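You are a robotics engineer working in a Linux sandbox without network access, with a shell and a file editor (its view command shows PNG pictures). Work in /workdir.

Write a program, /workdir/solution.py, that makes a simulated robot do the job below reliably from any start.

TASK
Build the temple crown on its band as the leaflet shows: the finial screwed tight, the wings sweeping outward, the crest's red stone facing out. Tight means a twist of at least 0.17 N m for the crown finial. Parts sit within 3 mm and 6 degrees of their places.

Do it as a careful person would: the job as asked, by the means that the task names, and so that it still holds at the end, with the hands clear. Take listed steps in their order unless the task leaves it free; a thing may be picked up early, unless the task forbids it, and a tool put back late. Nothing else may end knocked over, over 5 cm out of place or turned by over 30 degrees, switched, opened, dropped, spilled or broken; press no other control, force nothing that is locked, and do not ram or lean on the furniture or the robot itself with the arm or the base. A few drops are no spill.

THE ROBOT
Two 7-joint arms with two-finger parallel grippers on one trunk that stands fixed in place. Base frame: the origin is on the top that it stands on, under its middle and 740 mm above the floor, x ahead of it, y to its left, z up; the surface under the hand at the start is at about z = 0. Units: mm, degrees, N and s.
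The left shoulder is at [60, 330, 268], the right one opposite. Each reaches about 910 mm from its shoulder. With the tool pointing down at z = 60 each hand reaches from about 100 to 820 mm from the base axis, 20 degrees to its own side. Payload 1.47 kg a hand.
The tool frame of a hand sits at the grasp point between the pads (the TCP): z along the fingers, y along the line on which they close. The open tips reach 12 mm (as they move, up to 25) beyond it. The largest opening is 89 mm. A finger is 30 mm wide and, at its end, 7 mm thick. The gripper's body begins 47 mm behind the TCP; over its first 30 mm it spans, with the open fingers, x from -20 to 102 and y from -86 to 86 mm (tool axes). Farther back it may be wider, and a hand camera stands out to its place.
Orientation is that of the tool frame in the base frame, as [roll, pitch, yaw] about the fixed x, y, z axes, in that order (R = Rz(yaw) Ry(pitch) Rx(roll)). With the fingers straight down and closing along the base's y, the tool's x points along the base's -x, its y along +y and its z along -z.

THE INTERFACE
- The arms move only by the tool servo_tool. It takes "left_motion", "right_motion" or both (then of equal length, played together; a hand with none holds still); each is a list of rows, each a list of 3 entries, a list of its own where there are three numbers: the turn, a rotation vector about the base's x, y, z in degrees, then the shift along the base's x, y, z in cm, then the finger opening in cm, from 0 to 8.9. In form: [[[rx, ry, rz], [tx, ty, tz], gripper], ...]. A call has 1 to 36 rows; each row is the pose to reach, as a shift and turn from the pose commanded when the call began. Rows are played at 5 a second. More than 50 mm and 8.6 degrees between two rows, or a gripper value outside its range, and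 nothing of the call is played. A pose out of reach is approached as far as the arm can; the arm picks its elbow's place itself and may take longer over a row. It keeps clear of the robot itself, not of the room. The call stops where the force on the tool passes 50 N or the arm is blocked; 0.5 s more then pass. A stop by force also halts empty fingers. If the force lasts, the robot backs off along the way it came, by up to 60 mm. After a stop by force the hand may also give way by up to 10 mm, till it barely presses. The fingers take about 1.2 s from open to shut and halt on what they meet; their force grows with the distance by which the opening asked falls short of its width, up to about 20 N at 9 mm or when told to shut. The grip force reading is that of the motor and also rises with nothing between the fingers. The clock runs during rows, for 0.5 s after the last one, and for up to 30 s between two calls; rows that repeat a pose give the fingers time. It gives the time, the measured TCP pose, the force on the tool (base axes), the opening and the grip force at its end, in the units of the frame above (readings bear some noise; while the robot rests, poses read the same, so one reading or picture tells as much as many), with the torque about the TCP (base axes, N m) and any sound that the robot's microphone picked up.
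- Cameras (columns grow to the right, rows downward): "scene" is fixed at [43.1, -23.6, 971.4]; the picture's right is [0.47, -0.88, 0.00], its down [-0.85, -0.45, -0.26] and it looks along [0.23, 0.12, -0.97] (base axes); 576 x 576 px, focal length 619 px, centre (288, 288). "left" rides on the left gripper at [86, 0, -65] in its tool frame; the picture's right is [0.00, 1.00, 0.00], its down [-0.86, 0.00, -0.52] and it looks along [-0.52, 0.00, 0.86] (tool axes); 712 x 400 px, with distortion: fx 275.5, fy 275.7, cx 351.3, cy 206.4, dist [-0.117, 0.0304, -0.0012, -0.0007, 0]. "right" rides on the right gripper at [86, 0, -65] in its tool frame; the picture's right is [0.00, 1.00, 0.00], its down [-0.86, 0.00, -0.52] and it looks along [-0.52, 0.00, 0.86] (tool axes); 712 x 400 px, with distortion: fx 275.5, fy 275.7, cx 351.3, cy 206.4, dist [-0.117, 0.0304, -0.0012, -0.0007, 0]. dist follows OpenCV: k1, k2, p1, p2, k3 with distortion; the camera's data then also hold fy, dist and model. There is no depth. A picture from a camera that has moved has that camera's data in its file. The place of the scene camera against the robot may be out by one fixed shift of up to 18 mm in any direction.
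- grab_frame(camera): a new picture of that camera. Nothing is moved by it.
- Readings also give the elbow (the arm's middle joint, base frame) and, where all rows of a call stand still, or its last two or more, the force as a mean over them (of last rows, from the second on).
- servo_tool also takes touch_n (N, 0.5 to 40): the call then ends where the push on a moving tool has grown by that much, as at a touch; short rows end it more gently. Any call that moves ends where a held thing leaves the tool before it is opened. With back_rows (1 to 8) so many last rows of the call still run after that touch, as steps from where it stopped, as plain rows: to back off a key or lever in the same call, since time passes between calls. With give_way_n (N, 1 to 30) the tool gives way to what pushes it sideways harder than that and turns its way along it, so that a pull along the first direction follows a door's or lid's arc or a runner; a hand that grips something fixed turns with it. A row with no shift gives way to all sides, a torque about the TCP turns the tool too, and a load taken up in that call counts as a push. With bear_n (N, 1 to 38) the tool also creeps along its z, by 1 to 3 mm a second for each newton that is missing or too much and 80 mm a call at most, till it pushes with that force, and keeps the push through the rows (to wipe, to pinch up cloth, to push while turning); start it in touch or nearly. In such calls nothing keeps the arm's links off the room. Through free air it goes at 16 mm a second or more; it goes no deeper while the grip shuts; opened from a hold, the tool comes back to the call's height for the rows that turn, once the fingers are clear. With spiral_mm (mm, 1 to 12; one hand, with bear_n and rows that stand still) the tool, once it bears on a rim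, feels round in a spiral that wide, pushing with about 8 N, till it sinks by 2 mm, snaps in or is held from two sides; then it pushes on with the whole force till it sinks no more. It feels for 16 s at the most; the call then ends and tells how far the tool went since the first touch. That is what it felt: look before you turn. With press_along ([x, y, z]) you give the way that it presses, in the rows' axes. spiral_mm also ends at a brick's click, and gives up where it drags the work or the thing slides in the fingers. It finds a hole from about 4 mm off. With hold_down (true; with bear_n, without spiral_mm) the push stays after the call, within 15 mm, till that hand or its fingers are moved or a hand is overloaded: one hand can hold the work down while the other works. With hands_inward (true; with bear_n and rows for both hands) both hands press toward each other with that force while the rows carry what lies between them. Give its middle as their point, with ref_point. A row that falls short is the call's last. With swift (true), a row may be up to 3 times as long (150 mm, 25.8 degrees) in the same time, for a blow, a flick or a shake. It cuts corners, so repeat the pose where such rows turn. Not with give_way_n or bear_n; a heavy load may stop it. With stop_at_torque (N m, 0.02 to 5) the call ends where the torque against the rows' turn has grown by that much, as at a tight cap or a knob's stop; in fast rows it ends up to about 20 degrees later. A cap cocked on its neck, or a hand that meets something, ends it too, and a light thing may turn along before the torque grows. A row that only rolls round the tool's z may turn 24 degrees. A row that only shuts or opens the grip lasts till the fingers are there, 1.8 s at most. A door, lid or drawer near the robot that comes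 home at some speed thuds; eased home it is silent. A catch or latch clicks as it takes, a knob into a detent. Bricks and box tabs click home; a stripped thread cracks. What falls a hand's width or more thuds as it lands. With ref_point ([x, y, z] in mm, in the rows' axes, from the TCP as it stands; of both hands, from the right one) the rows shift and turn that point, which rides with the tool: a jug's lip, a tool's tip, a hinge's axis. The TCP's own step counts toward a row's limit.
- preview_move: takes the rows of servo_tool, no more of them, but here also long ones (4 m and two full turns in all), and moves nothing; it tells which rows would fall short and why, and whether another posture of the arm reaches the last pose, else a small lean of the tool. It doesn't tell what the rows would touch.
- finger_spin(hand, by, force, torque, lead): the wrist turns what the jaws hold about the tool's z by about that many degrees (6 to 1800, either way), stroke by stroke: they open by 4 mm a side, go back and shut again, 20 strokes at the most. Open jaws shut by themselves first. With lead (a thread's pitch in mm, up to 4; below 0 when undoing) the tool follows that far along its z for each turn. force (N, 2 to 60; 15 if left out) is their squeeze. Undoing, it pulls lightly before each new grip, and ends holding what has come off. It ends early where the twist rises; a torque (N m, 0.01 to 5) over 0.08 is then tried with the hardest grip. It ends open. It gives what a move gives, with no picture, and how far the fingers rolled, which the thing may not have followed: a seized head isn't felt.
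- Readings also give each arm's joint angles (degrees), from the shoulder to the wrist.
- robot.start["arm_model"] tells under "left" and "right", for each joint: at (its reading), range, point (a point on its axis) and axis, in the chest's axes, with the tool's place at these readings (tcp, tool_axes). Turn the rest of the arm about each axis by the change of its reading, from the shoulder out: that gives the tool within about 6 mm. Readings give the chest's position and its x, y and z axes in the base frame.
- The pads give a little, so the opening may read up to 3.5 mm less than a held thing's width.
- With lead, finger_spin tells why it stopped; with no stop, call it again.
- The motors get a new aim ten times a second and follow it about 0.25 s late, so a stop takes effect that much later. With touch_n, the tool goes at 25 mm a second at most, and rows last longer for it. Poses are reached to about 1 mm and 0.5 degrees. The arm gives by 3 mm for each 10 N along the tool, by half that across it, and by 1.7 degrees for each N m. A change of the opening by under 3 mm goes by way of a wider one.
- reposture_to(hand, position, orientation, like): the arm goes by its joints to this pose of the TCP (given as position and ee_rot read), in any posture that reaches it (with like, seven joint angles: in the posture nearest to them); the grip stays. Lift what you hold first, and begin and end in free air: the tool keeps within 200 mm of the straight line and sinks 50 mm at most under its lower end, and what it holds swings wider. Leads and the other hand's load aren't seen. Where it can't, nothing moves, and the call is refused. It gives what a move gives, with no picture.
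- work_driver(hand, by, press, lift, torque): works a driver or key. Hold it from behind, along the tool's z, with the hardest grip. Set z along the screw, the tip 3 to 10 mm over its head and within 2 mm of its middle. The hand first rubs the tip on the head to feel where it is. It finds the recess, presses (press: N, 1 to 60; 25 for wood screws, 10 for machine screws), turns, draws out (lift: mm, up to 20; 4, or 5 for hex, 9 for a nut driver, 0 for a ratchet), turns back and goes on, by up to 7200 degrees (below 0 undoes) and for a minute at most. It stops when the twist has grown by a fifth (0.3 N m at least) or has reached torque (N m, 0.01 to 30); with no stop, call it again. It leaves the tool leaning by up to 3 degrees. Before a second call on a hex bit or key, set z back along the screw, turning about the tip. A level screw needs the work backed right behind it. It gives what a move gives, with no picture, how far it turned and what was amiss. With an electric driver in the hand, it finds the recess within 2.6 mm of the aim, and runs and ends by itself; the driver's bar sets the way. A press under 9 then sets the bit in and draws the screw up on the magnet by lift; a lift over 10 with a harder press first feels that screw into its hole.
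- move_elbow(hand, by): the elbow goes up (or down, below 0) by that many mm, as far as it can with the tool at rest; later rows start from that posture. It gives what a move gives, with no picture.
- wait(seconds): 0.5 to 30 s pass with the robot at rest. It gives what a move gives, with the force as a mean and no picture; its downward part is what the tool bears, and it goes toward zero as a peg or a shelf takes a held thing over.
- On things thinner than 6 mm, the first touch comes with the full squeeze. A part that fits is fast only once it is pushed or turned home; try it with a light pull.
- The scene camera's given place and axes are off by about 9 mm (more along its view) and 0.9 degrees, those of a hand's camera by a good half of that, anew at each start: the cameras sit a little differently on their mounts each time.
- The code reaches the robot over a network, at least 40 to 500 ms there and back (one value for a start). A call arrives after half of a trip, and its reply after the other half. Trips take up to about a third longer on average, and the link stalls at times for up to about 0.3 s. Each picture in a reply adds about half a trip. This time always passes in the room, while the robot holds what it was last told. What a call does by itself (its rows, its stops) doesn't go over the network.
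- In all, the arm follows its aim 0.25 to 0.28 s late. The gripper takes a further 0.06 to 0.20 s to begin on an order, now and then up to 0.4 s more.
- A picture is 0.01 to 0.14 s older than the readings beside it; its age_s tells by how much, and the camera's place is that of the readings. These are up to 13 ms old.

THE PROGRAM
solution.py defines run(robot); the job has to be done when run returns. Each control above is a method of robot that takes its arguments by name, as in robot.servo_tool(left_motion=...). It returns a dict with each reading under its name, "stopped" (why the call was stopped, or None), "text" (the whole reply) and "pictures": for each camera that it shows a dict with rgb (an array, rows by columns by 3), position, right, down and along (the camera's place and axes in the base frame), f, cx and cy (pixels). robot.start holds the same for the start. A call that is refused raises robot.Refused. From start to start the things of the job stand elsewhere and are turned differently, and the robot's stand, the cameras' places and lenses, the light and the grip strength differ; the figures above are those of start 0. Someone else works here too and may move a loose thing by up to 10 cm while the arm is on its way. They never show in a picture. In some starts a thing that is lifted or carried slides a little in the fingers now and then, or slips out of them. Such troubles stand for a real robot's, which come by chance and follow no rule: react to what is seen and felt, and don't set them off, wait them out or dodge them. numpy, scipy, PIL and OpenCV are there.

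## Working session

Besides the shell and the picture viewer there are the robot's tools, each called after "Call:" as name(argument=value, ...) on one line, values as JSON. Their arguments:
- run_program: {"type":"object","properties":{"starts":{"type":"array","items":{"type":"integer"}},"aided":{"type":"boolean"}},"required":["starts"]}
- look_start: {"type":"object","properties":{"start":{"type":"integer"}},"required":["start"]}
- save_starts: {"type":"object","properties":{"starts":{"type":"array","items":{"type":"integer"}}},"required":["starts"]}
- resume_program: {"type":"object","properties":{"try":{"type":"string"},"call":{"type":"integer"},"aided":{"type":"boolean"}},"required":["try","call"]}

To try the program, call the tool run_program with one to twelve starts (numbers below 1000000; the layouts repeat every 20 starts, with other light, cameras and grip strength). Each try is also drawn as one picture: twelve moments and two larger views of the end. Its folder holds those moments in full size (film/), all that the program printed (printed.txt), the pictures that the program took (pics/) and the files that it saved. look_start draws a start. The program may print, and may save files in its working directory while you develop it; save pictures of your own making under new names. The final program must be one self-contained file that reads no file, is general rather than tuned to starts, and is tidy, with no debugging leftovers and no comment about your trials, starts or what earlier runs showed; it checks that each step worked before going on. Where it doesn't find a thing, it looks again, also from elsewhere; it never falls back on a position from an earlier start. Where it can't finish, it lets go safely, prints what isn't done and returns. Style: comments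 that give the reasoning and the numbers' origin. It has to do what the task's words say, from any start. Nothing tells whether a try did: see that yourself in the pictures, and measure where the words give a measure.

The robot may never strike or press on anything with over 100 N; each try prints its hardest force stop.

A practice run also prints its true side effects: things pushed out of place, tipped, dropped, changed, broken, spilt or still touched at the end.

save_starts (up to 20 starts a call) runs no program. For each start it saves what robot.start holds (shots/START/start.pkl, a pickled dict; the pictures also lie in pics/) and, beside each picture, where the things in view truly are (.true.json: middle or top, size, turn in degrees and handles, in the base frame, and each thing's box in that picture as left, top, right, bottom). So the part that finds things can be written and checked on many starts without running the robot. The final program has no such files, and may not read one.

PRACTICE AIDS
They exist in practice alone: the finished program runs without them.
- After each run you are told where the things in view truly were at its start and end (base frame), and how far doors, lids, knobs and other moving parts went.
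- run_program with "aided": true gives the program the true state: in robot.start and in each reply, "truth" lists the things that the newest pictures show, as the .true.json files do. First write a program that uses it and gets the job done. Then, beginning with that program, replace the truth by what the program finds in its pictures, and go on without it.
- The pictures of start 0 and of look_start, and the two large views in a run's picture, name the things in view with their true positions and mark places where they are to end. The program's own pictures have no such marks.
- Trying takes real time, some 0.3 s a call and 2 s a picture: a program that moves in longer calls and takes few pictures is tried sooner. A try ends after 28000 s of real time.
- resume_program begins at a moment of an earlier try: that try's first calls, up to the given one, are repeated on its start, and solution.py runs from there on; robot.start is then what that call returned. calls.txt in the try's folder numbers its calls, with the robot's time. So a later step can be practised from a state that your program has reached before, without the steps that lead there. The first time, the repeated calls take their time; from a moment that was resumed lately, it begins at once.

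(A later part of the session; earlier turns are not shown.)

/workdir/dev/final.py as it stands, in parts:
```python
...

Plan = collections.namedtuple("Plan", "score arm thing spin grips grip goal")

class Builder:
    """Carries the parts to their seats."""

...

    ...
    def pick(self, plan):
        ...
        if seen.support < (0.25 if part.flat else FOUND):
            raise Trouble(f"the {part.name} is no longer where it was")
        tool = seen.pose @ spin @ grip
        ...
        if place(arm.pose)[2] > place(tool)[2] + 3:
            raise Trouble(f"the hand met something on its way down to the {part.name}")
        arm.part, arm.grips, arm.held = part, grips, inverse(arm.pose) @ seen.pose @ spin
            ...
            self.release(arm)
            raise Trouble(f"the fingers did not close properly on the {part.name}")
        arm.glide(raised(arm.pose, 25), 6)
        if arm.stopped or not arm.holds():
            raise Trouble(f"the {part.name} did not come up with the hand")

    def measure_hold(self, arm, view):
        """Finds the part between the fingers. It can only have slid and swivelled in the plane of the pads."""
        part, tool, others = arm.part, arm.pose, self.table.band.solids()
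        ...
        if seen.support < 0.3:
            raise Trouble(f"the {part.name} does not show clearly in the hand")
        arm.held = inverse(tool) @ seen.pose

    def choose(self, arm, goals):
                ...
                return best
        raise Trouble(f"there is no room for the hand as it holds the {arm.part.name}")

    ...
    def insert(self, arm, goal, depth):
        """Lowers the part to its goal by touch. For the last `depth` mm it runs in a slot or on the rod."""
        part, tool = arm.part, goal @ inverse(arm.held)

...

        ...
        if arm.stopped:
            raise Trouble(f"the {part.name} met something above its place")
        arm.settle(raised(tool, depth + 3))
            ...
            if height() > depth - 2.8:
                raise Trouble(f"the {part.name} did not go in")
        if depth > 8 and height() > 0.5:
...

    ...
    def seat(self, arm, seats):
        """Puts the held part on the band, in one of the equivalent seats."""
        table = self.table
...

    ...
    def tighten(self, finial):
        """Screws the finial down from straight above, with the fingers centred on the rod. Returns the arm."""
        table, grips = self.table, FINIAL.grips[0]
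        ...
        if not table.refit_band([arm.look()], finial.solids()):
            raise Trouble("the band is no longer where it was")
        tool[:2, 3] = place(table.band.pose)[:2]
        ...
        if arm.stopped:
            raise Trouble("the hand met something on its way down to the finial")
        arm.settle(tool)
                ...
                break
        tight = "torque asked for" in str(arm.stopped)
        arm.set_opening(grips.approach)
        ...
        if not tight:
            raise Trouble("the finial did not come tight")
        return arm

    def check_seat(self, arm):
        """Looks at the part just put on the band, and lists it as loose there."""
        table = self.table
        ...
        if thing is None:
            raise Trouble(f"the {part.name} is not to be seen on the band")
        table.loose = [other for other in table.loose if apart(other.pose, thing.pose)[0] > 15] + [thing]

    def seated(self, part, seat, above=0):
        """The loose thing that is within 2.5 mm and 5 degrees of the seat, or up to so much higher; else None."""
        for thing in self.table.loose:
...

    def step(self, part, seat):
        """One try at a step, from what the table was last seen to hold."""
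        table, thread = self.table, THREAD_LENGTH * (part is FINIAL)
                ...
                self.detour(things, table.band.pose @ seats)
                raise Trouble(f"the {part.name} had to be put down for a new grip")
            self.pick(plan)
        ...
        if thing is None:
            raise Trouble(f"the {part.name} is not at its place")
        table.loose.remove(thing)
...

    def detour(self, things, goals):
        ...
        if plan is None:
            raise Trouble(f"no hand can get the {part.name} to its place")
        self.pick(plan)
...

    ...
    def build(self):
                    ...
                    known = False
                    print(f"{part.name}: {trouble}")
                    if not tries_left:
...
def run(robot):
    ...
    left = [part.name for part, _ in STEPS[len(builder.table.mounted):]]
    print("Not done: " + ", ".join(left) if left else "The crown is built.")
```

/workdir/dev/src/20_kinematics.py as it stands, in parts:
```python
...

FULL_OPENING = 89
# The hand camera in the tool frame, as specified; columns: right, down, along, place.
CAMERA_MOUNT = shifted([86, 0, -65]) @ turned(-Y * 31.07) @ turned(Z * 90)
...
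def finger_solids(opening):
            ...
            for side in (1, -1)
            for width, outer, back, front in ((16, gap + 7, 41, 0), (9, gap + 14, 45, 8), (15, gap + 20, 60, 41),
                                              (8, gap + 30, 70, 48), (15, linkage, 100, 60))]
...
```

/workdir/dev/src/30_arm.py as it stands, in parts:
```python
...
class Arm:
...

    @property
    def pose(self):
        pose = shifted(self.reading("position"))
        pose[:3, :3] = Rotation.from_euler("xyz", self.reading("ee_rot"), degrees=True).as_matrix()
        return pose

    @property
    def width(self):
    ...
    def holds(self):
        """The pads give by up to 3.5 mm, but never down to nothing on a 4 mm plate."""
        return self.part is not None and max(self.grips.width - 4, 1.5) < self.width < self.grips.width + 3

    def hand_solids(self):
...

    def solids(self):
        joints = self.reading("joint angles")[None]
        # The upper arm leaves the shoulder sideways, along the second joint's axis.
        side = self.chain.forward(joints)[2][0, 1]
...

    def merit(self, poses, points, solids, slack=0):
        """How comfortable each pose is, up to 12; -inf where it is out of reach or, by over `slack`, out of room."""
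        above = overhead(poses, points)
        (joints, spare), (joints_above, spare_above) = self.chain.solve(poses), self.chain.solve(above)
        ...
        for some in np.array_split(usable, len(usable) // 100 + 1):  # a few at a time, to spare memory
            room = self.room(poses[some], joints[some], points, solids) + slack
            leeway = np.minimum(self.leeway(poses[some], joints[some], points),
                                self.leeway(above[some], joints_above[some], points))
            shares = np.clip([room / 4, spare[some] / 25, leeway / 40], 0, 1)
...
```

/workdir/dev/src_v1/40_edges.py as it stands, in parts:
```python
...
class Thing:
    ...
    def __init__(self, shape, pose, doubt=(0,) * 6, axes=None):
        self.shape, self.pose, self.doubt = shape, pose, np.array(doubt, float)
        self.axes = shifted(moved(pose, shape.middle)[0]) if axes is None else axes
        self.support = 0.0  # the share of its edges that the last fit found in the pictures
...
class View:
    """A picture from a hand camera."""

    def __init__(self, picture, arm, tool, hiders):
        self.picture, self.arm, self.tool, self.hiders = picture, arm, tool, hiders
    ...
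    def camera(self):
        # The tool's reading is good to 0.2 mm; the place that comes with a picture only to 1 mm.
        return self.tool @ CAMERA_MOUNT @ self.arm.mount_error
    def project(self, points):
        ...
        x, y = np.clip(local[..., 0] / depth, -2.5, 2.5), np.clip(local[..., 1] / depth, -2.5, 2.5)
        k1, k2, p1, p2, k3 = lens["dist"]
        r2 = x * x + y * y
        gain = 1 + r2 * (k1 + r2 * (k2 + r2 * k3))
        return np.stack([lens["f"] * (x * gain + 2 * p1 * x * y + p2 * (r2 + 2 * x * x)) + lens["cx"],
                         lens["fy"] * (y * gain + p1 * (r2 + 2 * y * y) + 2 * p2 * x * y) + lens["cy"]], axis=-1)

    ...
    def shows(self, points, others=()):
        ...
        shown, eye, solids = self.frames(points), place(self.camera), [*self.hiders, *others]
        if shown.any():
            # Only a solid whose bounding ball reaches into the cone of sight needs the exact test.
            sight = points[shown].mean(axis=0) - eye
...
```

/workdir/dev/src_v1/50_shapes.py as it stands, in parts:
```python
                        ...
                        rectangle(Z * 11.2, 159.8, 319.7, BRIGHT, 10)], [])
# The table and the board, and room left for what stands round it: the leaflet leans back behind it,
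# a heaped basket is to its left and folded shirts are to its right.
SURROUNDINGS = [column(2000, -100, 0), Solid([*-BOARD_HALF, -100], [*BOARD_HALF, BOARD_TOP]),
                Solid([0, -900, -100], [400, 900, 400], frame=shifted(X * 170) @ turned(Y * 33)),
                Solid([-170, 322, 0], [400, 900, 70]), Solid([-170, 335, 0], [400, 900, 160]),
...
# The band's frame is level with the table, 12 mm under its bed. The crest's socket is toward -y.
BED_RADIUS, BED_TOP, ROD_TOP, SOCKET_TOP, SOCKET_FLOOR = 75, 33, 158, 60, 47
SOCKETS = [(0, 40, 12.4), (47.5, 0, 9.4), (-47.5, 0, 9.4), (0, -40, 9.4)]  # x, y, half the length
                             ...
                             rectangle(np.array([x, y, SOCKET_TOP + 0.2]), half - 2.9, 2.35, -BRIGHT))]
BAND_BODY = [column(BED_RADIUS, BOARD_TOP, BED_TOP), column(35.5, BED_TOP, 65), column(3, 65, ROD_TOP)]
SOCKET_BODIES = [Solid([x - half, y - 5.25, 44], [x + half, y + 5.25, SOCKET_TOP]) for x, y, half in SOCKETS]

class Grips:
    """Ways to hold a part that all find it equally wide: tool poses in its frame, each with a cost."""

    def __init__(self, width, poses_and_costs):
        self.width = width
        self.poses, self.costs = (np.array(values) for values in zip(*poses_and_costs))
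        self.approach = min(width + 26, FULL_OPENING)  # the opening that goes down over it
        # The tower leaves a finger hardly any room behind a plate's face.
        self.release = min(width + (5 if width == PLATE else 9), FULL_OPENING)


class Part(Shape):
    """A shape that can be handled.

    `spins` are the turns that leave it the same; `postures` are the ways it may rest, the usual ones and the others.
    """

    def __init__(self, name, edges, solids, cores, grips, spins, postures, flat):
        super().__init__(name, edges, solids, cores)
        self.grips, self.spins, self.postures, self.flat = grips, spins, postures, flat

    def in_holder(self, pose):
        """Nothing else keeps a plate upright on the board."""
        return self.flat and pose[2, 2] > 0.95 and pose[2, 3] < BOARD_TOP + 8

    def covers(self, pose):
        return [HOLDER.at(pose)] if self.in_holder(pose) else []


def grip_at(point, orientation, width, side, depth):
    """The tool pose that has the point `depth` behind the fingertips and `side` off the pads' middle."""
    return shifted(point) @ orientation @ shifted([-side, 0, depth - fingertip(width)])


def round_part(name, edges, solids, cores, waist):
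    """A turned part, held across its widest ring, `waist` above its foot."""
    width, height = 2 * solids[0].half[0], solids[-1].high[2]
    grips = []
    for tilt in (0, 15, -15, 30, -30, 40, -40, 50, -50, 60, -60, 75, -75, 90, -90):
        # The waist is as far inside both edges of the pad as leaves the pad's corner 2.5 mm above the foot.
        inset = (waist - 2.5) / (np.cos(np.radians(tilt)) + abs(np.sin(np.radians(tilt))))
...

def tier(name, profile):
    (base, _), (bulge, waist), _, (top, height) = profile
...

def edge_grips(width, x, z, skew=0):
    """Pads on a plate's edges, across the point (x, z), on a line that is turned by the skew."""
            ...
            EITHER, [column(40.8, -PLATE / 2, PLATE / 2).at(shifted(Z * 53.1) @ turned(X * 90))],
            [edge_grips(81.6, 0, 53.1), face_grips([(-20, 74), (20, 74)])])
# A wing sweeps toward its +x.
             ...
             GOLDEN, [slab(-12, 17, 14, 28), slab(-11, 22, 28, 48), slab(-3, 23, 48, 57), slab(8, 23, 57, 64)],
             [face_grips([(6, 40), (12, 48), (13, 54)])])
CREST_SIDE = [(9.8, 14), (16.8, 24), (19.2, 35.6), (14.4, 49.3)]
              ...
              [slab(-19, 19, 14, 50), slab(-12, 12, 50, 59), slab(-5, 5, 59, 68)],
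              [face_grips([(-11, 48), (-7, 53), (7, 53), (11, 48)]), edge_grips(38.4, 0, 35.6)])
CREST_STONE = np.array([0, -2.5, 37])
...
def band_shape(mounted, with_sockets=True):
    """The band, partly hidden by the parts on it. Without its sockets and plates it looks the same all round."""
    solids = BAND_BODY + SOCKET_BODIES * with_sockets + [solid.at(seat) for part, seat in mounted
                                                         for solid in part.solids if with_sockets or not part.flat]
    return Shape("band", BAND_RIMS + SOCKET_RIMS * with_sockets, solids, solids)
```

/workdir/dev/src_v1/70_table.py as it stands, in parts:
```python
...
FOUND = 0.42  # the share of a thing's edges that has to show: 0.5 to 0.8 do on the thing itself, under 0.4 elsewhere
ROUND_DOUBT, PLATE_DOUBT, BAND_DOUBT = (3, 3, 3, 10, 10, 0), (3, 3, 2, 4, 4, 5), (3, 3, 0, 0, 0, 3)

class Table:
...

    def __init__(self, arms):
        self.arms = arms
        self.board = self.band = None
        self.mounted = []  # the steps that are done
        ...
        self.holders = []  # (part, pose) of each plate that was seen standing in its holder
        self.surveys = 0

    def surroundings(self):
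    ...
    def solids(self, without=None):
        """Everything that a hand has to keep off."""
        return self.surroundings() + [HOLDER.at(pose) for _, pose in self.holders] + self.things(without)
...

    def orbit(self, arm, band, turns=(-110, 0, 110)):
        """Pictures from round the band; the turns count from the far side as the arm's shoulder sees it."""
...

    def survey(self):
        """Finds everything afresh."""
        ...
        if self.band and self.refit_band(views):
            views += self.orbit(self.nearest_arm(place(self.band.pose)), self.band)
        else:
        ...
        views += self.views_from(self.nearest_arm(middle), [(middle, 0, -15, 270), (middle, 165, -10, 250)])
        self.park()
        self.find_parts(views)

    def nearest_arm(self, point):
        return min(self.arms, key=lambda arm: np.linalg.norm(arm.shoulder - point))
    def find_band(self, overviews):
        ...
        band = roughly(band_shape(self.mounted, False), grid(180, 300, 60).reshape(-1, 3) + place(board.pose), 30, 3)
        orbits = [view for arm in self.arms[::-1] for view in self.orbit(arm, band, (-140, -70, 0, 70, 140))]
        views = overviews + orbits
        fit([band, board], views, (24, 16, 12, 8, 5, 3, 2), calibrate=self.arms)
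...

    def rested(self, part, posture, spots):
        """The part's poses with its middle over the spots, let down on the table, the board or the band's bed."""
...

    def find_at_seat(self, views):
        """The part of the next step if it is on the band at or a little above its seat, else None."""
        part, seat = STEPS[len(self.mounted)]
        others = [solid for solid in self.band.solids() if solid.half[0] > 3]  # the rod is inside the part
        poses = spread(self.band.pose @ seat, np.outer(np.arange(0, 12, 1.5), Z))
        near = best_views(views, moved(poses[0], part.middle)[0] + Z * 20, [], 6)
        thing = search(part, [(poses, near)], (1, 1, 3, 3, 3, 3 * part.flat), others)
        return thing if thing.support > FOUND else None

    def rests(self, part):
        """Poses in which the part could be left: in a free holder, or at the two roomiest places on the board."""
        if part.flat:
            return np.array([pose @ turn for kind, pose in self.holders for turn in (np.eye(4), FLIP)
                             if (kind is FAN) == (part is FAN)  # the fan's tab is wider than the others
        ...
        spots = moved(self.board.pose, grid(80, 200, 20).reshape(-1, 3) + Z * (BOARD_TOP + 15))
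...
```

```bash
cd /workdir; python3 - <<'E'
def sub(f,a,b):
    s=open(f).read(); assert s.count(a)==1,(f,a,s.count(a)); open(f,'w').write(s.replace(a,b))
def cut(f,a,b,new=''):
    s=open(f).read(); i=s.index(a); j=s.index(b,i) if b else len(s); open(f,'w').write(s[:i]+new+s[j:])
K='dev/src/20_kinematics.py'; A='dev/src/30_arm.py'; D='dev/src/40_edges.py'; S='dev/src/50_shapes.py'; T='dev/src/70_table.py'; J='dev/src/80_job.py'
sub(K,"((16, gap + 7, 41, 0)","((PAD, gap + 7, 41, 0)")
sub(K,"FULL_OPENING = 89\n","FULL_OPENING, PAD = 89, 15  # the pads reach this far to either side of the TCP\n")
sub(A,'''        """The pads give by up to 3.5 mm, but never down to nothing on a 4 mm plate."""
        return self.part is not None and max(self.grips.width - 4, 1.5) < self.width < self.grips.width + 3
''','''        """The pads give, but never down to nothing, even on a 4 mm plate."""
        return self.part is not None and self.width > 1.5
''')
sub(A,'''    def merit(self, poses, points, solids, slack=0):
        """How comfortable each pose is, up to 12; -inf where it is out of reach or, by over `slack`, out of room."""
''','''    def merit(self, poses, points, solids, floors=(), slack=0):
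        """How comfortable each pose is, up to 12; -inf where it is out of reach or, by over `slack`, out of room.

        The fingertips may come right down to the floors.
        """
''')
sub(A,'''            room = self.room(poses[some], joints[some], points, solids) + slack
''','''            room = self.room(poses[some], joints[some], points, solids) + slack
            room[self.room(poses[some], joints[some], points, floors) + slack < -0.55] = 0
''')
sub(D,'''        k1, k2, p1, p2, k3 = lens["dist"]
''','''        k1, k2, p1, p2, k3 = lens.get("dist", np.zeros(5))
''')
sub(D,'''lens["fy"] * (y * gain + p1 * (r2 + 2 * y * y) + 2 * p2 * x * y) + lens["cy"]], axis=-1)''','''lens.get("fy", lens["f"]) * (y * gain + p1 * (r2 + 2 * y * y) + 2 * p2 * x * y) + lens["cy"]],
                        axis=-1)''')
sub(D,'''"""A picture from a hand camera."""

    def __init__(self, picture, arm, tool, hiders):''','''"""A picture from the camera of an arm, with the tool's pose at the time, or else from the scene camera."""

    def __init__(self, picture, arm=None, tool=None, hiders=()):''')
sub(D,'''        # The tool's reading is good''','''        if self.arm is None:
            return np.vstack([np.array([self.picture[key] for key in ("right", "down", "along", "position")]).T,
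                              [0, 0, 0, 1]])
        # The tool's reading is good''')
sub(D,"        if shown.any():\n","        if shown.any() and solids:\n")

# ---- shapes
sub(S,'''# The table and the board, and room left for what stands round it: the leaflet leans back behind it,
# a heaped basket is to its left and folded shirts are to its right.
SURROUNDINGS = [column(2000, -100, 0), Solid([*-BOARD_HALF, -100], [*BOARD_HALF, BOARD_TOP]),
                Solid([0''','''FLOORS = [column(2000, -100, 0), Solid([*-BOARD_HALF, -100], [*BOARD_HALF, BOARD_TOP])]
# Room left for what stands round the board: the leaflet leans back behind it, a heaped basket is to its left
# and folded shirts are to its right.
SURROUNDINGS = [Solid([0''')
cut(S,'class Grips:','def tier(','''class Grips:
    """Ways to hold a part that all find it equally wide: tool poses in its frame, each with a cost."""

    def __init__(self, width, poses_and_costs, margin=13):
        self.width = width
        self.poses, self.costs = (np.array(values) for values in zip(*poses_and_costs))
        self.approach = min(width + 2 * margin, FULL_OPENING)  # the opening that goes down over it
        # The tower leaves a finger hardly any room behind a plate's face.
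        self.release = min(width + (5 if width == PLATE else 9), FULL_OPENING)


class Part(Shape):
    """A shape that can be handled: a flat one, or else a turned one.

    Its `grips` are firm; its `pinches` use only a corner of the pads, for when it has fallen over.
    """

    def __init__(self, name, edges, solids, cores, grips, pinches, flat):
        super().__init__(name, edges, solids, cores)
        self.grips, self.pinches, self.flat = grips, pinches, flat
        self.spins = all_round(1 if flat else 24)  # the turns that leave it the same

    def in_holder(self, pose):
        """Nothing else keeps a plate upright on the board."""
        return self.flat and pose[2, 2] > 0.98 and pose[2, 3] < BOARD_TOP + 8

    def covers(self, pose):
        return [HOLDER.at(pose)] if self.in_holder(pose) else []

    def standing(self):
        """The usual postures; the holders are square to the board."""
        return all_round(4 if self.flat else 1)

    def tumbled(self):
        """All postures, in steps of about 20 degrees."""
        leans = [lean for tilt in range(0, 181, 20)
                 for lean in all_round(max(1, round(18 * np.sin(np.radians(tilt)))), turned(Y * tilt))]
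        if not self.flat:
            return leans
        return [lean @ turn for lean in leans for turn in all_round(20, turned(X * 90))]


def grip_at(point, orientation, width, side, depth):
    """The tool pose that has the point `depth` behind the fingertips and `side` off the pads' middle."""
    return shifted(point) @ orientation @ shifted([-side, 0, depth - fingertip(width)])


def round_part(name, edges, solids, cores, waist):
    """A turned part, held across its widest ring, `waist` above its foot."""
    width, grips = 2 * solids[0].half[0], []
    for tilt in (0, 15, -15, 30, -30, 40, -40, 50, -50, 60, -60):
        # The waist is as far inside both edges of the pad as leaves the pad's corner 2.5 mm above the foot.
        inset = (waist - 2.5) / (np.cos(np.radians(tilt)) + abs(np.sin(np.radians(tilt))))
        side = np.sign(tilt) * (inset - PAD)
        grips.append((grip_at(Z * waist, pointing(0, tilt), width, side, inset), abs(tilt) / 12))
    pinches = [(grip_at(Z * waist, pointing(0, tilt), width, side, depth), 24 / min(depth, PAD - abs(side)))
               for tilt in range(-165, 181, 15) for side in (-11, -7, -3, 3, 7, 11) for depth in (4, 8)]
    return Part(name, edges, solids, cores, [Grips(width, grips)], [Grips(width, pinches, margin=7)], flat=False)


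''')
cut(S,'def edge_grips(','LARGE =','''def edge_grips(width, x, z):
    """Pads on a plate's edges, across the point (x, z)."""
    return Grips(width, [(grip_at([x, 0, z], pointing(heading, tilt), width, side, 10), abs(side) / 10 + abs(tilt) / 20)
                         for heading, tilt, side in itertools.product((90, -90), range(-70, 71, 10), (-7, 0, 7))])


def edge_pinches(width, x, z, skews):
    """The same on lines turned by the skews, with the pads' corners dipping only a little past the plate's middle."""
    pinches = []
    for skew, heading, tilt, dip in itertools.product(skews, (90, -90), (30, 45, 60, 70, 90), (0.5, 1.7, 4, 8)):
        # The plate's middle cuts a corner off the pad; the point goes half-way along that cut.
        along_tip = min(dip / np.cos(np.radians(tilt)), 2 * PAD)
        depth = (dip - along_tip / 2 * np.cos(np.radians(tilt))) / np.sin(np.radians(tilt))
        for sign in (1, -1):
            orientation = turned(Y * skew) @ pointing(heading, sign * tilt)
            pinches.append((grip_at([x, 0, z], orientation, width, sign * (PAD - along_tip / 2), depth),
                            12 / (1 + dip) + abs(skew) / 10))
    return Grips(width, pinches, margin=6)


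def plate(name, corners, tab, tone, solids, grips, pinches):
    """A flat ornament on a 14 mm tab; `tab` is half its width."""
    edges = [cutout([(-tab, 0), (tab, 0), (tab, 14), *corners, (-tab, 14), (-tab, 0)], tone)]
    return Part(name, edges, solids + [slab(-tab, tab, 0, 14)], [], grips, [pinches], flat=True)


''')
sub(S,"[edge_grips(81.6, 0, 53.1), face_grips([(-20, 74), (20, 74)])])","[edge_grips(81.6, 0, 53.1), face_grips([(-20, 74), (20, 74)])], edge_pinches(81.6, 0, 53.1, (0, 25, -25)))")
sub(S,"[face_grips([(6, 40), (12, 48), (13, 54)])])","[face_grips([(6, 40), (12, 48), (13, 54)])], edge_pinches(28.6, 3.9, 33.8, [13]))")
sub(S,"[face_grips([(-11, 48), (-7, 53), (7, 53), (11, 48)]), edge_grips(38.4, 0, 35.6)])","[face_grips([(-11, 48), (-7, 53), (7, 53), (11, 48)]), edge_grips(38.4, 0, 35.6)],\n              edge_pinches(38.4, 0, 35.6, [0]))")

# ---- table
sub(T,"ROUND_DOUBT, PLATE_DOUBT, BAND_DOUBT = (3, 3, 3, 10, 10, 0), (3, 3, 2, 4, 4, 5), (3, 3, 0, 0, 0, 3)","PART_DOUBT, BAND_DOUBT = (3, 3, 3, 8, 8, 8), (3, 3, 0, 0, 0, 3)")
sub(T,'''    def __init__(self, arms):
        self.arms = arms
''','''    def __init__(self, robot, arms):
        self.robot, self.arms = robot, arms
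''')
sub(T,'''        self.surveys = 0
''','''        self.scene = None  # the scene camera's view when everything was last accounted for
        self.surveys = 0

    def floors(self):
        """What a fingertip may touch: the table, the board and the band's bed."""
        return [solid.at(self.board.pose) for solid in FLOORS] + [BED.at(self.band.pose)]
''')
sub(S,"BAND_BODY = [column(BED_RADIUS, BOARD_TOP, BED_TOP), column(35.5, BED_TOP, 65), column(3, 65, ROD_TOP)]","BED, DRUM, ROD = column(75, BOARD_TOP, 33), column(35.5, 33, 65), column(3, 65, ROD_TOP)")
sub(S,"BED_RADIUS, BED_TOP, ROD_TOP, SOCKET_TOP, SOCKET_FLOOR = 75, 33, 158, 60, 47","ROD_TOP, SOCKET_TOP, SOCKET_FLOOR = 158, 60, 47")
sub(S,'''    solids = BAND_BODY + SOCKET_BODIES * with_sockets + [solid.at(seat) for part, seat in mounted
                                                         for solid in part.solids if with_sockets or not part.flat]
    return Shape("band", BAND_RIMS + SOCKET_RIMS * with_sockets, solids, solids)''','''    solids = [DRUM, ROD] + SOCKET_BODIES * with_sockets + [solid.at(seat) for part, seat in mounted
                                                           for solid in part.solids if with_sockets or not part.flat]
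    return Shape("band", BAND_RIMS + SOCKET_RIMS * with_sockets, solids, solids)''')
sub(T,'''        """Everything that a hand has to keep off."""''','''        """Everything else, which a hand has to keep off."""''')
cut(T,'    def orbit(self','    def survey(','''    def orbit(self, arm, target, turns=(-110, 0, 110)):
        """Pictures from round the target; the turns count from the far side as the arm's shoulder sees it."""
        beyond = heading_of(target - arm.shoulder)
        distance = 235 + 40 * (len(self.mounted) > 2 and target[2] > 60)  # the finial makes the crown taller
        return self.views_from(arm, [(target, beyond + turn, -5, distance) for turn in turns])

    def glance(self):
        self.park()
        return View(self.robot.grab_frame(camera="scene")["pictures"]["scene"])

    def changed_spots(self):
        """Where the scene camera shows something new on or beside the board, the largest patch first."""
        now = self.glance()
        # That camera's given place is some 20 mm out; where it seems to show the board tells by how much.
        board = search(BOARD, [(spread(self.board.pose, grid(50, 50, 2)), [now])], (5, 5, 10, 0, 0, 1))
        area = grid(260, 400, 2) + [-50, 0, BOARD_TOP + 10]
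        before, after = (cv2.GaussianBlur(view.colours(now.project(moved(board.pose, area))), (0, 0), 1.5)
                         for view in (self.scene, now))
        changed = np.linalg.norm(after - before, axis=2) > 8 + 0.12 * (after + before).mean(axis=2)
        count, labels = cv2.connectedComponents(cv2.dilate(changed.astype(np.uint8), np.ones((4, 4))))
        patches = sorted((area[changed & (labels == label)] for label in range(1, count)), key=len, reverse=True)
        return [moved(self.board.pose, patch.mean(axis=0))[0] for patch in patches[:4] if len(patch) > 30]

''')
sub(T,"views += self.orbit(self.nearest_arm(place(self.band.pose)), self.band)","views += self.orbit(self.nearest_arm(place(self.band.pose)), place(self.band.pose) + Z * 70)")
sub(T,'''        self.park()
        self.find_parts(views)
''','''        self.find_parts(views)
        self.park()
''')
sub(T,'''        orbits = [view for arm in self.arms[::-1] for view in self.orbit(arm, band, (-140, -70, 0, 70, 140))]''','''        orbits = [view for arm in self.arms[::-1]
                  for view in self.orbit(arm, place(band.pose) + Z * 70, (-140, -70, 0, 70, 140))]''')
cut(T,'    def rested(self','    def find_at_seat','''    def rested(self, part, postures, spots):
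        """For each posture, the part's poses with its middle over the spots, let down on whatever is there."""
        spots = spots.reshape(-1, 3) * [1, 1, 0]
        cells = spots.mean(axis=0) + grid(*np.ptp(spots[:, :2], axis=0) / 2 + 70, 2)
        heights = np.zeros(cells.shape[:2])
        for solid in (self.floors() + [HOLDER.at(pose) for _, pose in self.holders]
                      + [solid.at(self.band.pose) for solid in [DRUM] + SOCKET_BODIES]):
            inside = solid.distance(cells + Z * solid.middle[2]) < 0
            heights[inside] = np.maximum(heights[inside], solid.middle[2] + solid.half[2])
        results = []
        for posture in postures:
            points = moved(posture, part.points - part.middle)
            under = np.rint((spots[:, None, :2] + points[:, :2] - cells[0, 0, :2]) / 2).astype(int)
            poses = spread(posture @ shifted(-part.middle), spots)
            poses[:, 2, 3] += (heights[under[..., 0], under[..., 1]] - points[:, 2]).max(axis=1)
            if part.in_holder(posture):
                poses[:, 2, 3] = BOARD_TOP + HOLDER_FLOOR
            results.append(poses)
        return results

    def find_parts(self, views):
        """Looks for every part not on the band yet: where it last was, then standing anywhere, then fallen."""
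        missing, earlier, spots = [part for part, _ in STEPS[len(self.mounted):]], self.loose, []
        self.loose = []

        def accept(thing, seen_in, needed):
            if thing.support > needed and self.add(thing, seen_in):
                missing.remove(thing.shape)
                return True
            return False

        if thing := self.find_at_seat(views):
            self.loose.append(thing)
            missing.pop(0)
        # A fallen part can look a little like a standing one, so from afar only a good fit counts.
        for thing in earlier:
            if thing.shape in missing and thing.pose[2, 2] > 0.9:
                accept(self.best_fit(thing.shape, [thing.pose[None]], views), views, FOUND + 0.1)
        tiles = moved(self.board.pose, grid(199.5, 285, 57).reshape(-1, 3) - 55 * X)  # the board and the mat before it
        for part in list(missing):
            thing = self.best_fit(part, [poses for tile in tiles
                                         for poses in self.rested(part, part.standing(), grid(27, 27, 3) + tile)], views)
            if not accept(thing, views, FOUND + 0.1):
                spots.append(thing.middle)
        if missing and self.scene:
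            spots = self.changed_spots() + [thing.middle for thing in earlier if thing.shape in missing] + spots
        while missing and spots:
            spot = spots[0] * [1, 1, 0] + Z * 25
            spots = [other for other in spots if np.linalg.norm((other - spot)[:2]) > 20]
            near = self.orbit(arm := self.nearest_arm(spot), spot, (-135, -45, 45, 135))
            if len(near) < 4:
                near += self.orbit(arm.partner, spot, (-90, 0, 90))
            for part in list(missing) * bool(near):
                accept(self.best_fit(part, self.rested(part, part.tumbled(), grid(24, 24, 3) + spot), near, 60),
                       near, FOUND)

    def best_fit(self, part, guesses, views, tries=6):
        others = self.things()
        near = functools.cache(lambda *spot: best_views(views, np.array(spot), [], 6))
        guesses = [(poses, near(*moved(poses[len(poses) // 2], part.middle)[0].round(-1))) for poses in guesses]
        return search(part, guesses, PART_DOUBT, others, tries)

    def add(self, thing, views):
        """Lists the thing as loose, unless it is a known thing over again or its stone does not show."""
        part, others = thing.shape, self.things()
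        if clearance(thing.middle[None], others)[0] < 3:
            return False
        if part is CREST:
            side = stone_side(thing.pose, CREST_STONE, 9, views, others)
            if abs(side) < 0.02:
                return False
            thing.pose = thing.pose @ FLIP if side < 0 else thing.pose
        if not part.flat:  # of all its spins, the one that has its y level
            axis = thing.pose[:3, 2]
            thing.pose = shifted(place(thing.pose)) @ turned(Z * heading_of(axis)) @ turned(Y * angle_between(axis, Z))
        self.loose.append(thing)
        if part.in_holder(thing.pose) and all(apart(thing.pose, pose)[0] > 20 for _, pose in self.holders):
            self.holders.append((part, shifted(place(thing.pose)) @ turned(Z * heading_of(thing.pose[:3, 0]))))
        return True

''')
cut(T,'        others = [solid for solid in self.band.solids() if solid.half',None,'''        others = [solid for solid in self.band.solids() if solid.half[0] > 3]  # the rod is inside the part
        seat = self.band.pose @ seat
        # A plate has play in its socket, and can lean by 3 degrees.
        guesses = [spread(seat @ turned(X * lean), np.outer(np.arange(0, 12, 1.5), Z))
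                   for lean in ((0, 2.5, -2.5) if part.flat else (0,))]
        near = best_views(views, moved(seat, part.middle)[0] + Z * 20, [], 6)
        thing = search(part, [(poses, near) for poses in guesses], (1, 1, 3, 3, 3, 3), others, axes=seat)
        return thing if thing.support > FOUND else None

    def rests(self, part):
        """Poses in which the part could be left: those standing, and those lying. Both keep to roomy places."""
        spots = moved(self.board.pose, grid(80, 200, 20).reshape(-1, 3) + Z * (BOARD_TOP + 15))
        room = clearance(spots[:, None], self.solids()[len(SURROUNDINGS):] + self.floors()[2:], far=120.0)
        first = spots[np.argmax(room)]
        spots = np.array([first, spots[np.argmax(room * (np.linalg.norm(spots - first, axis=1) > 100))]])
        if not part.flat:
            return [np.vstack(self.rested(part, postures, spots))
                    for postures in (part.standing(), all_round(8, turned(Y * 90)))]
        holders = [pose @ turn for kind, pose in self.holders for turn in (np.eye(4), FLIP)
                   if (kind is FAN) == (part is FAN)  # the fan's tab is wider than the others
                   and all(np.linalg.norm(thing.middle - place(pose)) > 52 for thing in self.loose)]
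        return [np.reshape(holders, (-1, 4, 4)),
                np.vstack(self.rested(part, [*all_round(6, turned(X * 90)), *all_round(6, turned(-X * 90))], spots))]
''')
sub(D,'''    def solids(self):
        return [solid.at(self.pose) for solid in self.shape.solids]
''','''    @property
    def middle(self):
        return moved(self.pose, self.shape.middle)[0]

    def solids(self):
        return [solid.at(self.pose) for solid in self.shape.solids]
''')
sub(D,"self.axes = shifted(moved(pose, shape.middle)[0]) if","self.axes = shifted(self.middle) if")
E
cat > dev/src/80_job.py <<'E'


# --------------------------------------------------------------------------- the job

TRIES = 8  # for each step
TIGHT = 0.25  # N m: the 0.17 asked for, and a margin for the wrist sensor's noise of about 0.05

Plan = collections.namedtuple("Plan", "score arm thing spin grips grip")


def backed(tool, distance):
    """The tool's pose after it has slid upward in the plane of its pads."""
    return shifted(unit(Z - tool[:3, 1] * tool[2, 1]) * distance) @ tool


class Builder:
    """Carries the parts to their seats."""

    def __init__(self, robot):
        self.arms = left, right = Arm(robot, "left"), Arm(robot, "right")
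        left.partner, right.partner = right, left
        self.table = Table(robot, (right, left))

    def options(self, arm, thing, grips, goals):
        """A plan for each of the grips with which the arm can pick the thing up and bring it to one of the goals."""
        spins, solids, floors = thing.shape.spins, self.table.solids(without=thing), self.table.floors()

        def merits(tools, usable, *openings):
            # The hand comes from above, so its fingers must be within 30 degrees of level with each other.
            usable = usable & (np.abs(tools[..., 2, 1]) < 0.5)
            result = np.full(usable.shape, -np.inf)
            result[usable] = arm.merit(tools[usable], hand_points(*openings), solids, floors)
            return result - 8 * np.abs(tools[..., 2, 1])

        picks, places = thing.pose @ spins[None] @ grips.poses[:, None], goals[None] @ grips.poses[:, None]
        downward = places[..., 2, 2] < -0.2
        at_pick = merits(picks, (picks[..., 2, 2] < -0.4) & downward.any(axis=1)[:, None], grips.approach, grips.width)
        at_goal = merits(places, downward & np.isfinite(at_pick.max(axis=1))[:, None], grips.width)
        scores = at_pick.max(axis=1) + at_goal.max(axis=1) - grips.costs
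        return [Plan(scores[k], arm, thing, spins[np.argmax(at_pick[k])], grips, grips.poses[k])
                for k in np.flatnonzero(np.isfinite(scores))]

    def plan(self, things, goals):
        """The best way to get one of the things to one of the goals with one grip; None if there is none."""
        part = things[0].shape
        for choice in (part.grips, part.pinches) * bool(len(goals)):
            plans = [plan for arm, thing, grips in itertools.product(self.arms, things, choice)
                     for plan in self.options(arm, thing, grips, goals)]
            if plans:
                return max(plans, key=lambda plan: plan.score)
        return None

    def pick(self, plan):
        _, arm, thing, spin, grips, grip = plan
        part, table = thing.shape, self.table
        tool = thing.pose @ spin @ grip
        lift = moved(thing.pose, part.points)[:, 2].max() + 8 - moved(tool, hand_points(grips.width))[:, 2].min()
        arm.travel(raised(backed(tool, 12), lift), table.surroundings())
        # It may have been moved since it was last seen.
        seen = Thing(part, thing.pose, (2, 2, 0.1, 0.3, 0.3, 2))
        fit([seen], [arm.look()], (4, 3, 2, 1.5), others=table.things(without=thing))
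        if seen.support < (0.25 if part.flat else FOUND):
            raise Trouble(f"the {part.name} is no longer where it was")
        tool = seen.pose @ spin @ grip
        arm.set_opening(grips.approach)
        arm.settle(raised(backed(tool, 12), lift))
        arm.play(straight(arm.pose, backed(tool, 12), 10) + [backed(tool, 6)], touch_n=6)
        if not arm.stopped:
            arm.settle(backed(tool, 4))
            arm.glide(tool, touch_n=6)
        if place(arm.pose)[2] > place(tool)[2] + 3:
            arm.missed.append(tool)
            raise Trouble(f"the hand met something on its way down to the {part.name}")
        arm.settle(tool, 0.4)
        arm.part, arm.grips, arm.held = part, grips, inverse(arm.pose) @ seen.pose @ spin
        arm.held[1, 3] = inverse(grip)[1, 3]  # the fingers centre it
        arm.set_opening(0)
        if not (arm.holds() and -4 < arm.width - grips.width < 3):  # the pads give by up to 3.5 mm
            self.release(arm)
            raise Trouble(f"the fingers did not close properly on the {part.name}")
        table.loose.remove(thing)
        arm.glide(raised(arm.pose, 25), 6)
        if arm.stopped or not arm.holds():
            raise Trouble(f"the {part.name} did not come up with the hand")

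    def measure_hold(self, arm, views):
        """Finds the part between the fingers. It can only have slid and swivelled in the plane of the pads."""
        part, tool = arm.part, arm.pose
        pads = tool @ shifted(Z * (fingertip(arm.grips.width) - 8))
        slides = grid(24, 24, 2)[..., [0, 2, 1]] @ tool[:3, :3].T
        guesses = [(spread(nudged(tool @ arm.held, pads, np.r_[0, 0, 0, Y * swivel]), slides), views)
                   for swivel in range(-63, 64, 7)]
        slid = search(part, guesses, (3, 0.5, 3, 1, 5, 1), tries=6, axes=pads)
        # The pick gave its place more exactly than a search can, so it has slid only if that fits clearly better.
        seen = Thing(part, tool @ arm.held, (0.4, 0.2, 0.4, 0.5, 1.5, 0.5), pads)
        fit([seen], views, (3, 2, 1.5))
        if seen.support < 0.85 * slid.support:
            seen = slid
        if seen.support < 0.3:
            raise Trouble(f"the {part.name} does not show clearly in the hand")
        arm.held = inverse(tool) @ seen.pose

    def show(self, arm, turn):
        """A hand's own camera cannot tell depth and sees some plates edge-on, so the other hand's camera looks too."""
        part, around, toward = arm.part, self.table.surroundings(), arm.partner.outward
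        # The other hand is to see a plate's face, and a turned part between the fingers.
        ways = list(itertools.product((60, 0, 120), (0, 180), (0, 25, -25)))
        poses = np.array([shifted([330, -y * toward, 230]) @ turned(Z * (side + skew + 90 * (not part.flat)))
                          for y, side, skew in ways])
        tools = poses @ inverse(arm.held)
        merits = arm.merit(tools, hand_points(arm.width), around) + 4 * tools[:, 1, 2] * toward
        best = np.argmax(merits - np.abs(np.array(ways)[:, 2]) / 25 - np.arange(len(ways)) / 20)
        arm.travel(tools[best], around)
        view = arm.partner.look_at(moved(poses[best], Z * 20)[0], 90 * toward + ways[best][2] + turn, -45, 200, around)
        views = [arm.look()] * (arm.grips.width > PLATE) + [view] * (view is not None)
        arm.partner.park(around)
        if not views or not arm.holds():
            raise Trouble(f"the {part.name} is not to be seen in the hand")
        self.measure_hold(arm, views)

    def bring(self, arm, goals, height, turn=0):
        """Brings the held part to a height above the goal that suits its real hold best. Returns that goal's number."""
        table = self.table
        self.show(arm, turn)
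        tools = goals @ inverse(arm.held)
        # A light touch of the fingers does no harm, since the part goes down by feel.
        merits = arm.merit(tools, hand_points(arm.width), table.solids(), table.floors(), slack=2.5)
        best = np.argmax(merits - 8 * np.abs(tools[:, 2, 1]))
        if not np.isfinite(merits[best]):
            raise Trouble(f"there is no room for the hand as it holds the {arm.part.name}")
        arm.travel(raised(tools[best], height), table.surroundings())
        return best

    def insert(self, arm, goal, depth):
        """Lowers the part to its goal by touch. For the last `depth` mm it runs in a slot or on the rod."""
        part, tool = arm.part, goal @ inverse(arm.held)

        def height():
            return place(arm.pose)[2] - place(tool)[2]

        arm.glide(raised(tool, depth + 4), 10, touch_n=5)
        if arm.stopped:
            raise Trouble(f"the {part.name} met something above its place")
        arm.settle(raised(tool, depth + 3))
        arm.glide(raised(tool, max(depth - 8, -4)), 2, touch_n=4)
        if depth and height() > depth - 2.2 and arm.holds():
            arm.rows(still(0, 2), bear_n=8, spiral_mm=3, press_along=[0, 0, -1])
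            if height() > depth - 2.8:
                raise Trouble(f"the {part.name} did not go in")
        if depth > 8 and height() > 0.5 and arm.holds():
            arm.glide(raised(arm.pose, -height() - 4), 4, touch_n=7)
        # A tier that the fingers keep just off its seat slides down the rod by itself.
        if not -3.3 < height() < (3 if part.flat else 10) or not arm.holds():
            raise Trouble(f"the {part.name} did not come to rest at its place")

    def release(self, arm):
        arm.part = None
        arm.set_opening(arm.grips.release)
        arm.glide(backed(arm.pose, 30), 10, touch_n=8)

    def seat(self, arm, seats):
        """Puts the held part on the band, in one of the equivalent seats."""
        table = self.table
        depth = (SOCKET_TOP if arm.part.flat else ROD_TOP) - seats[0, 2, 3]
        for turn in (0, 20, -20):
            try:
                best = self.bring(arm, table.band.pose @ seats, depth + 25, turn)
                if not table.refit_band([arm.look()], arm.load_solids()) and not turn:
                    table.find_band(table.overviews())
                    raise Trouble("the band did not show where it had been")
                self.insert(arm, table.band.pose @ seats[best], depth)
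                return self.release(arm)
            except Trouble:
                if turn < 0 or not arm.holds():
                    raise

    def put_down(self, arm, rests):
        depths = [HOLDER.high[2] * arm.part.in_holder(rest) for rest in rests]
        best = self.bring(arm, rests, 40)
        self.insert(arm, rests[best], depths[best])
        self.release(arm)

    def tighten(self, finial):
        """Screws the finial down from straight above, with the fingers centred on the rod. Returns the arm."""
        table, grips = self.table, FINIAL.grips[0]
        tools = raised(table.band.pose, place(finial.pose)[2]) @ all_round(24, grips.poses[0])
        points, solids = hand_points(grips.approach), table.solids(without=finial)
        table.park()
        # The wrist needs room to roll both ways.
        merits = [arm.merit(tools, points, solids) - np.abs(arm.chain.solve(tools)[0][:, 6]) / 30 for arm in self.arms]
        which, best = np.unravel_index(np.argmax(merits), np.shape(merits))
        arm, tool = self.arms[which], tools[best]
        arm.travel(raised(tool, 60), table.surroundings())
        if not table.refit_band([arm.look()], finial.solids()):
            raise Trouble("the band is no longer where it was")
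        tool[:2, 3] = place(table.band.pose)[:2]
        arm.set_opening(grips.approach)
        arm.glide(raised(tool, 3), 10, touch_n=5)
        if arm.stopped:
            raise Trouble("the hand met something on its way down to the finial")
        arm.settle(tool)
        for _ in range(6):  # one call lasts for about a third of the thread
            arm.call("finger_spin", hand=arm.side, by=1800, force=15, torque=TIGHT, lead=THREAD_PITCH)
            if arm.stopped:
                break
        tight = "torque asked for" in str(arm.stopped)
        arm.set_opening(grips.approach)
        arm.glide(raised(arm.pose, 45), 10, touch_n=8)
        if not tight:
            raise Trouble("the finial did not come tight")
        return arm

    def check_seat(self, arm):
        """Looks at the part just put on the band, and lists it as loose there."""
        table = self.table
        part, _ = STEPS[len(table.mounted)]
        views = table.orbit(arm, place(table.band.pose) + Z * 70)
        thing = table.find_at_seat(views) if table.refit_band(views) else None
        if thing is None:
            raise Trouble(f"the {part.name} is not to be seen on the band")
        table.loose = [other for other in table.loose if apart(other.pose, thing.pose)[0] > 15] + [thing]

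    def seated(self, part, seat, above=0):
        """The loose thing that is within 2.5 mm and 5 degrees of the seat, or up to so much higher; else None."""
        for thing in self.table.loose:
            offset = inverse(self.table.band.pose @ seat) @ thing.pose
            distance = np.linalg.norm(place(offset) - Z * np.clip(offset[2, 3], 0, above))
            angle = np.linalg.norm(turn_of(offset)) if part.flat else angle_between(offset[:3, 2], Z)
            if thing.shape is part and distance < 2.5 and angle < 5:
                return thing
        return None

    def step(self, part, seat):
        """One try at a step, from what the table was last seen to hold."""
        table, thread = self.table, THREAD_LENGTH * (part is FINIAL)
        if not self.seated(part, seat, 1.2 * thread):
            things = [thing for thing in table.loose if thing.shape is part]
            if not things:
                raise Trouble(f"the {part.name} is not to be seen")
            table.park()
            if len(table.loose) + len(table.mounted) == len(STEPS):
                table.scene = table.glance()
            seats = raised(seat, thread) @ (all_round(2) if part is FAN else part.spins)  # the fan has no front
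            plan = self.plan(things, table.band.pose @ seats)
            if plan is None:
                self.detour(things, table.band.pose @ seats)
                raise Trouble(f"the {part.name} had to be put down for a new grip")
            self.pick(plan)
            self.seat(plan.arm, seats)
            self.check_seat(plan.arm)
        if thread and (finial := self.seated(part, seat, 1.2 * thread)):
            self.check_seat(self.tighten(finial))
        thing = self.seated(part, seat)
        if thing is None:
            raise Trouble(f"the {part.name} is not at its place")
        table.loose.remove(thing)
        table.mounted.append((part, seat))
        table.band.shape = band_shape(table.mounted)

    def detour(self, things, goals):
        """No one grip takes the part from where it is to its seat, so it goes to a rest that brings it nearer."""
        part = things[0].shape
        for rests in self.table.rests(part):
            rests = np.reshape([rest @ spin for rest in rests if self.plan([Thing(part, rest)], goals)
                                for spin in part.spins], (-1, 4, 4))
            if plan := self.plan(things, rests):
                self.pick(plan)
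                return self.put_down(plan.arm, rests)
            goals = np.vstack([goals, rests])
        raise Trouble(f"no hand can get the {part.name} to its place")

    def clear_hands(self):
        """Puts down whatever is still held, standing if possible, and parks both arms."""
        for arm in self.arms:
            for rests in self.table.rests(arm.part) if arm.holds() else []:
                try:
                    if arm.holds() and len(rests):
                        self.put_down(arm, np.vstack([rest @ arm.part.spins for rest in rests]))
                except Trouble as trouble:
                    print(f"putting down: {trouble}")
            if arm.holds():
                raise Trouble(f"the {arm.part.name} is still in the hand")
            arm.part = None
        for arm in self.arms:
            arm.park(self.table.surroundings())
            arm.set_opening(FULL_OPENING)

    def build(self):
        known = False
        for part, seat in STEPS:
            for tries_left in range(TRIES - 1, -1, -1):
                try:
                    if not known:
                        self.clear_hands()
                        self.table.survey()
                    self.step(part, seat)
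                    known = True
                    break
                except Trouble as trouble:
                    known = False
                    print(f"{part.name}: {trouble}")
                    if not tries_left:
                        return


def run(robot):
    builder = Builder(robot)
    builder.build()
    builder.clear_hands()
    left = [part.name for part, _ in STEPS[len(builder.table.mounted):]]
    print("Not done: " + ", ".join(left) if left else "The crown is built.")
E
grep -n "BED_RADIUS\|BED_TOP\|BAND_BODY\|postures\[" dev/src/*.py dev/*.py | grep -v "^dev/final\|^dev/v[0-9]\.\|dev/h4" | cut -c1-160
```

```text
dev/src/30_arm.py:170:            joints = np.vstack([np.linspace(a, b, 20) for a, b in zip(postures, postures[1:])])[1:-1]
```

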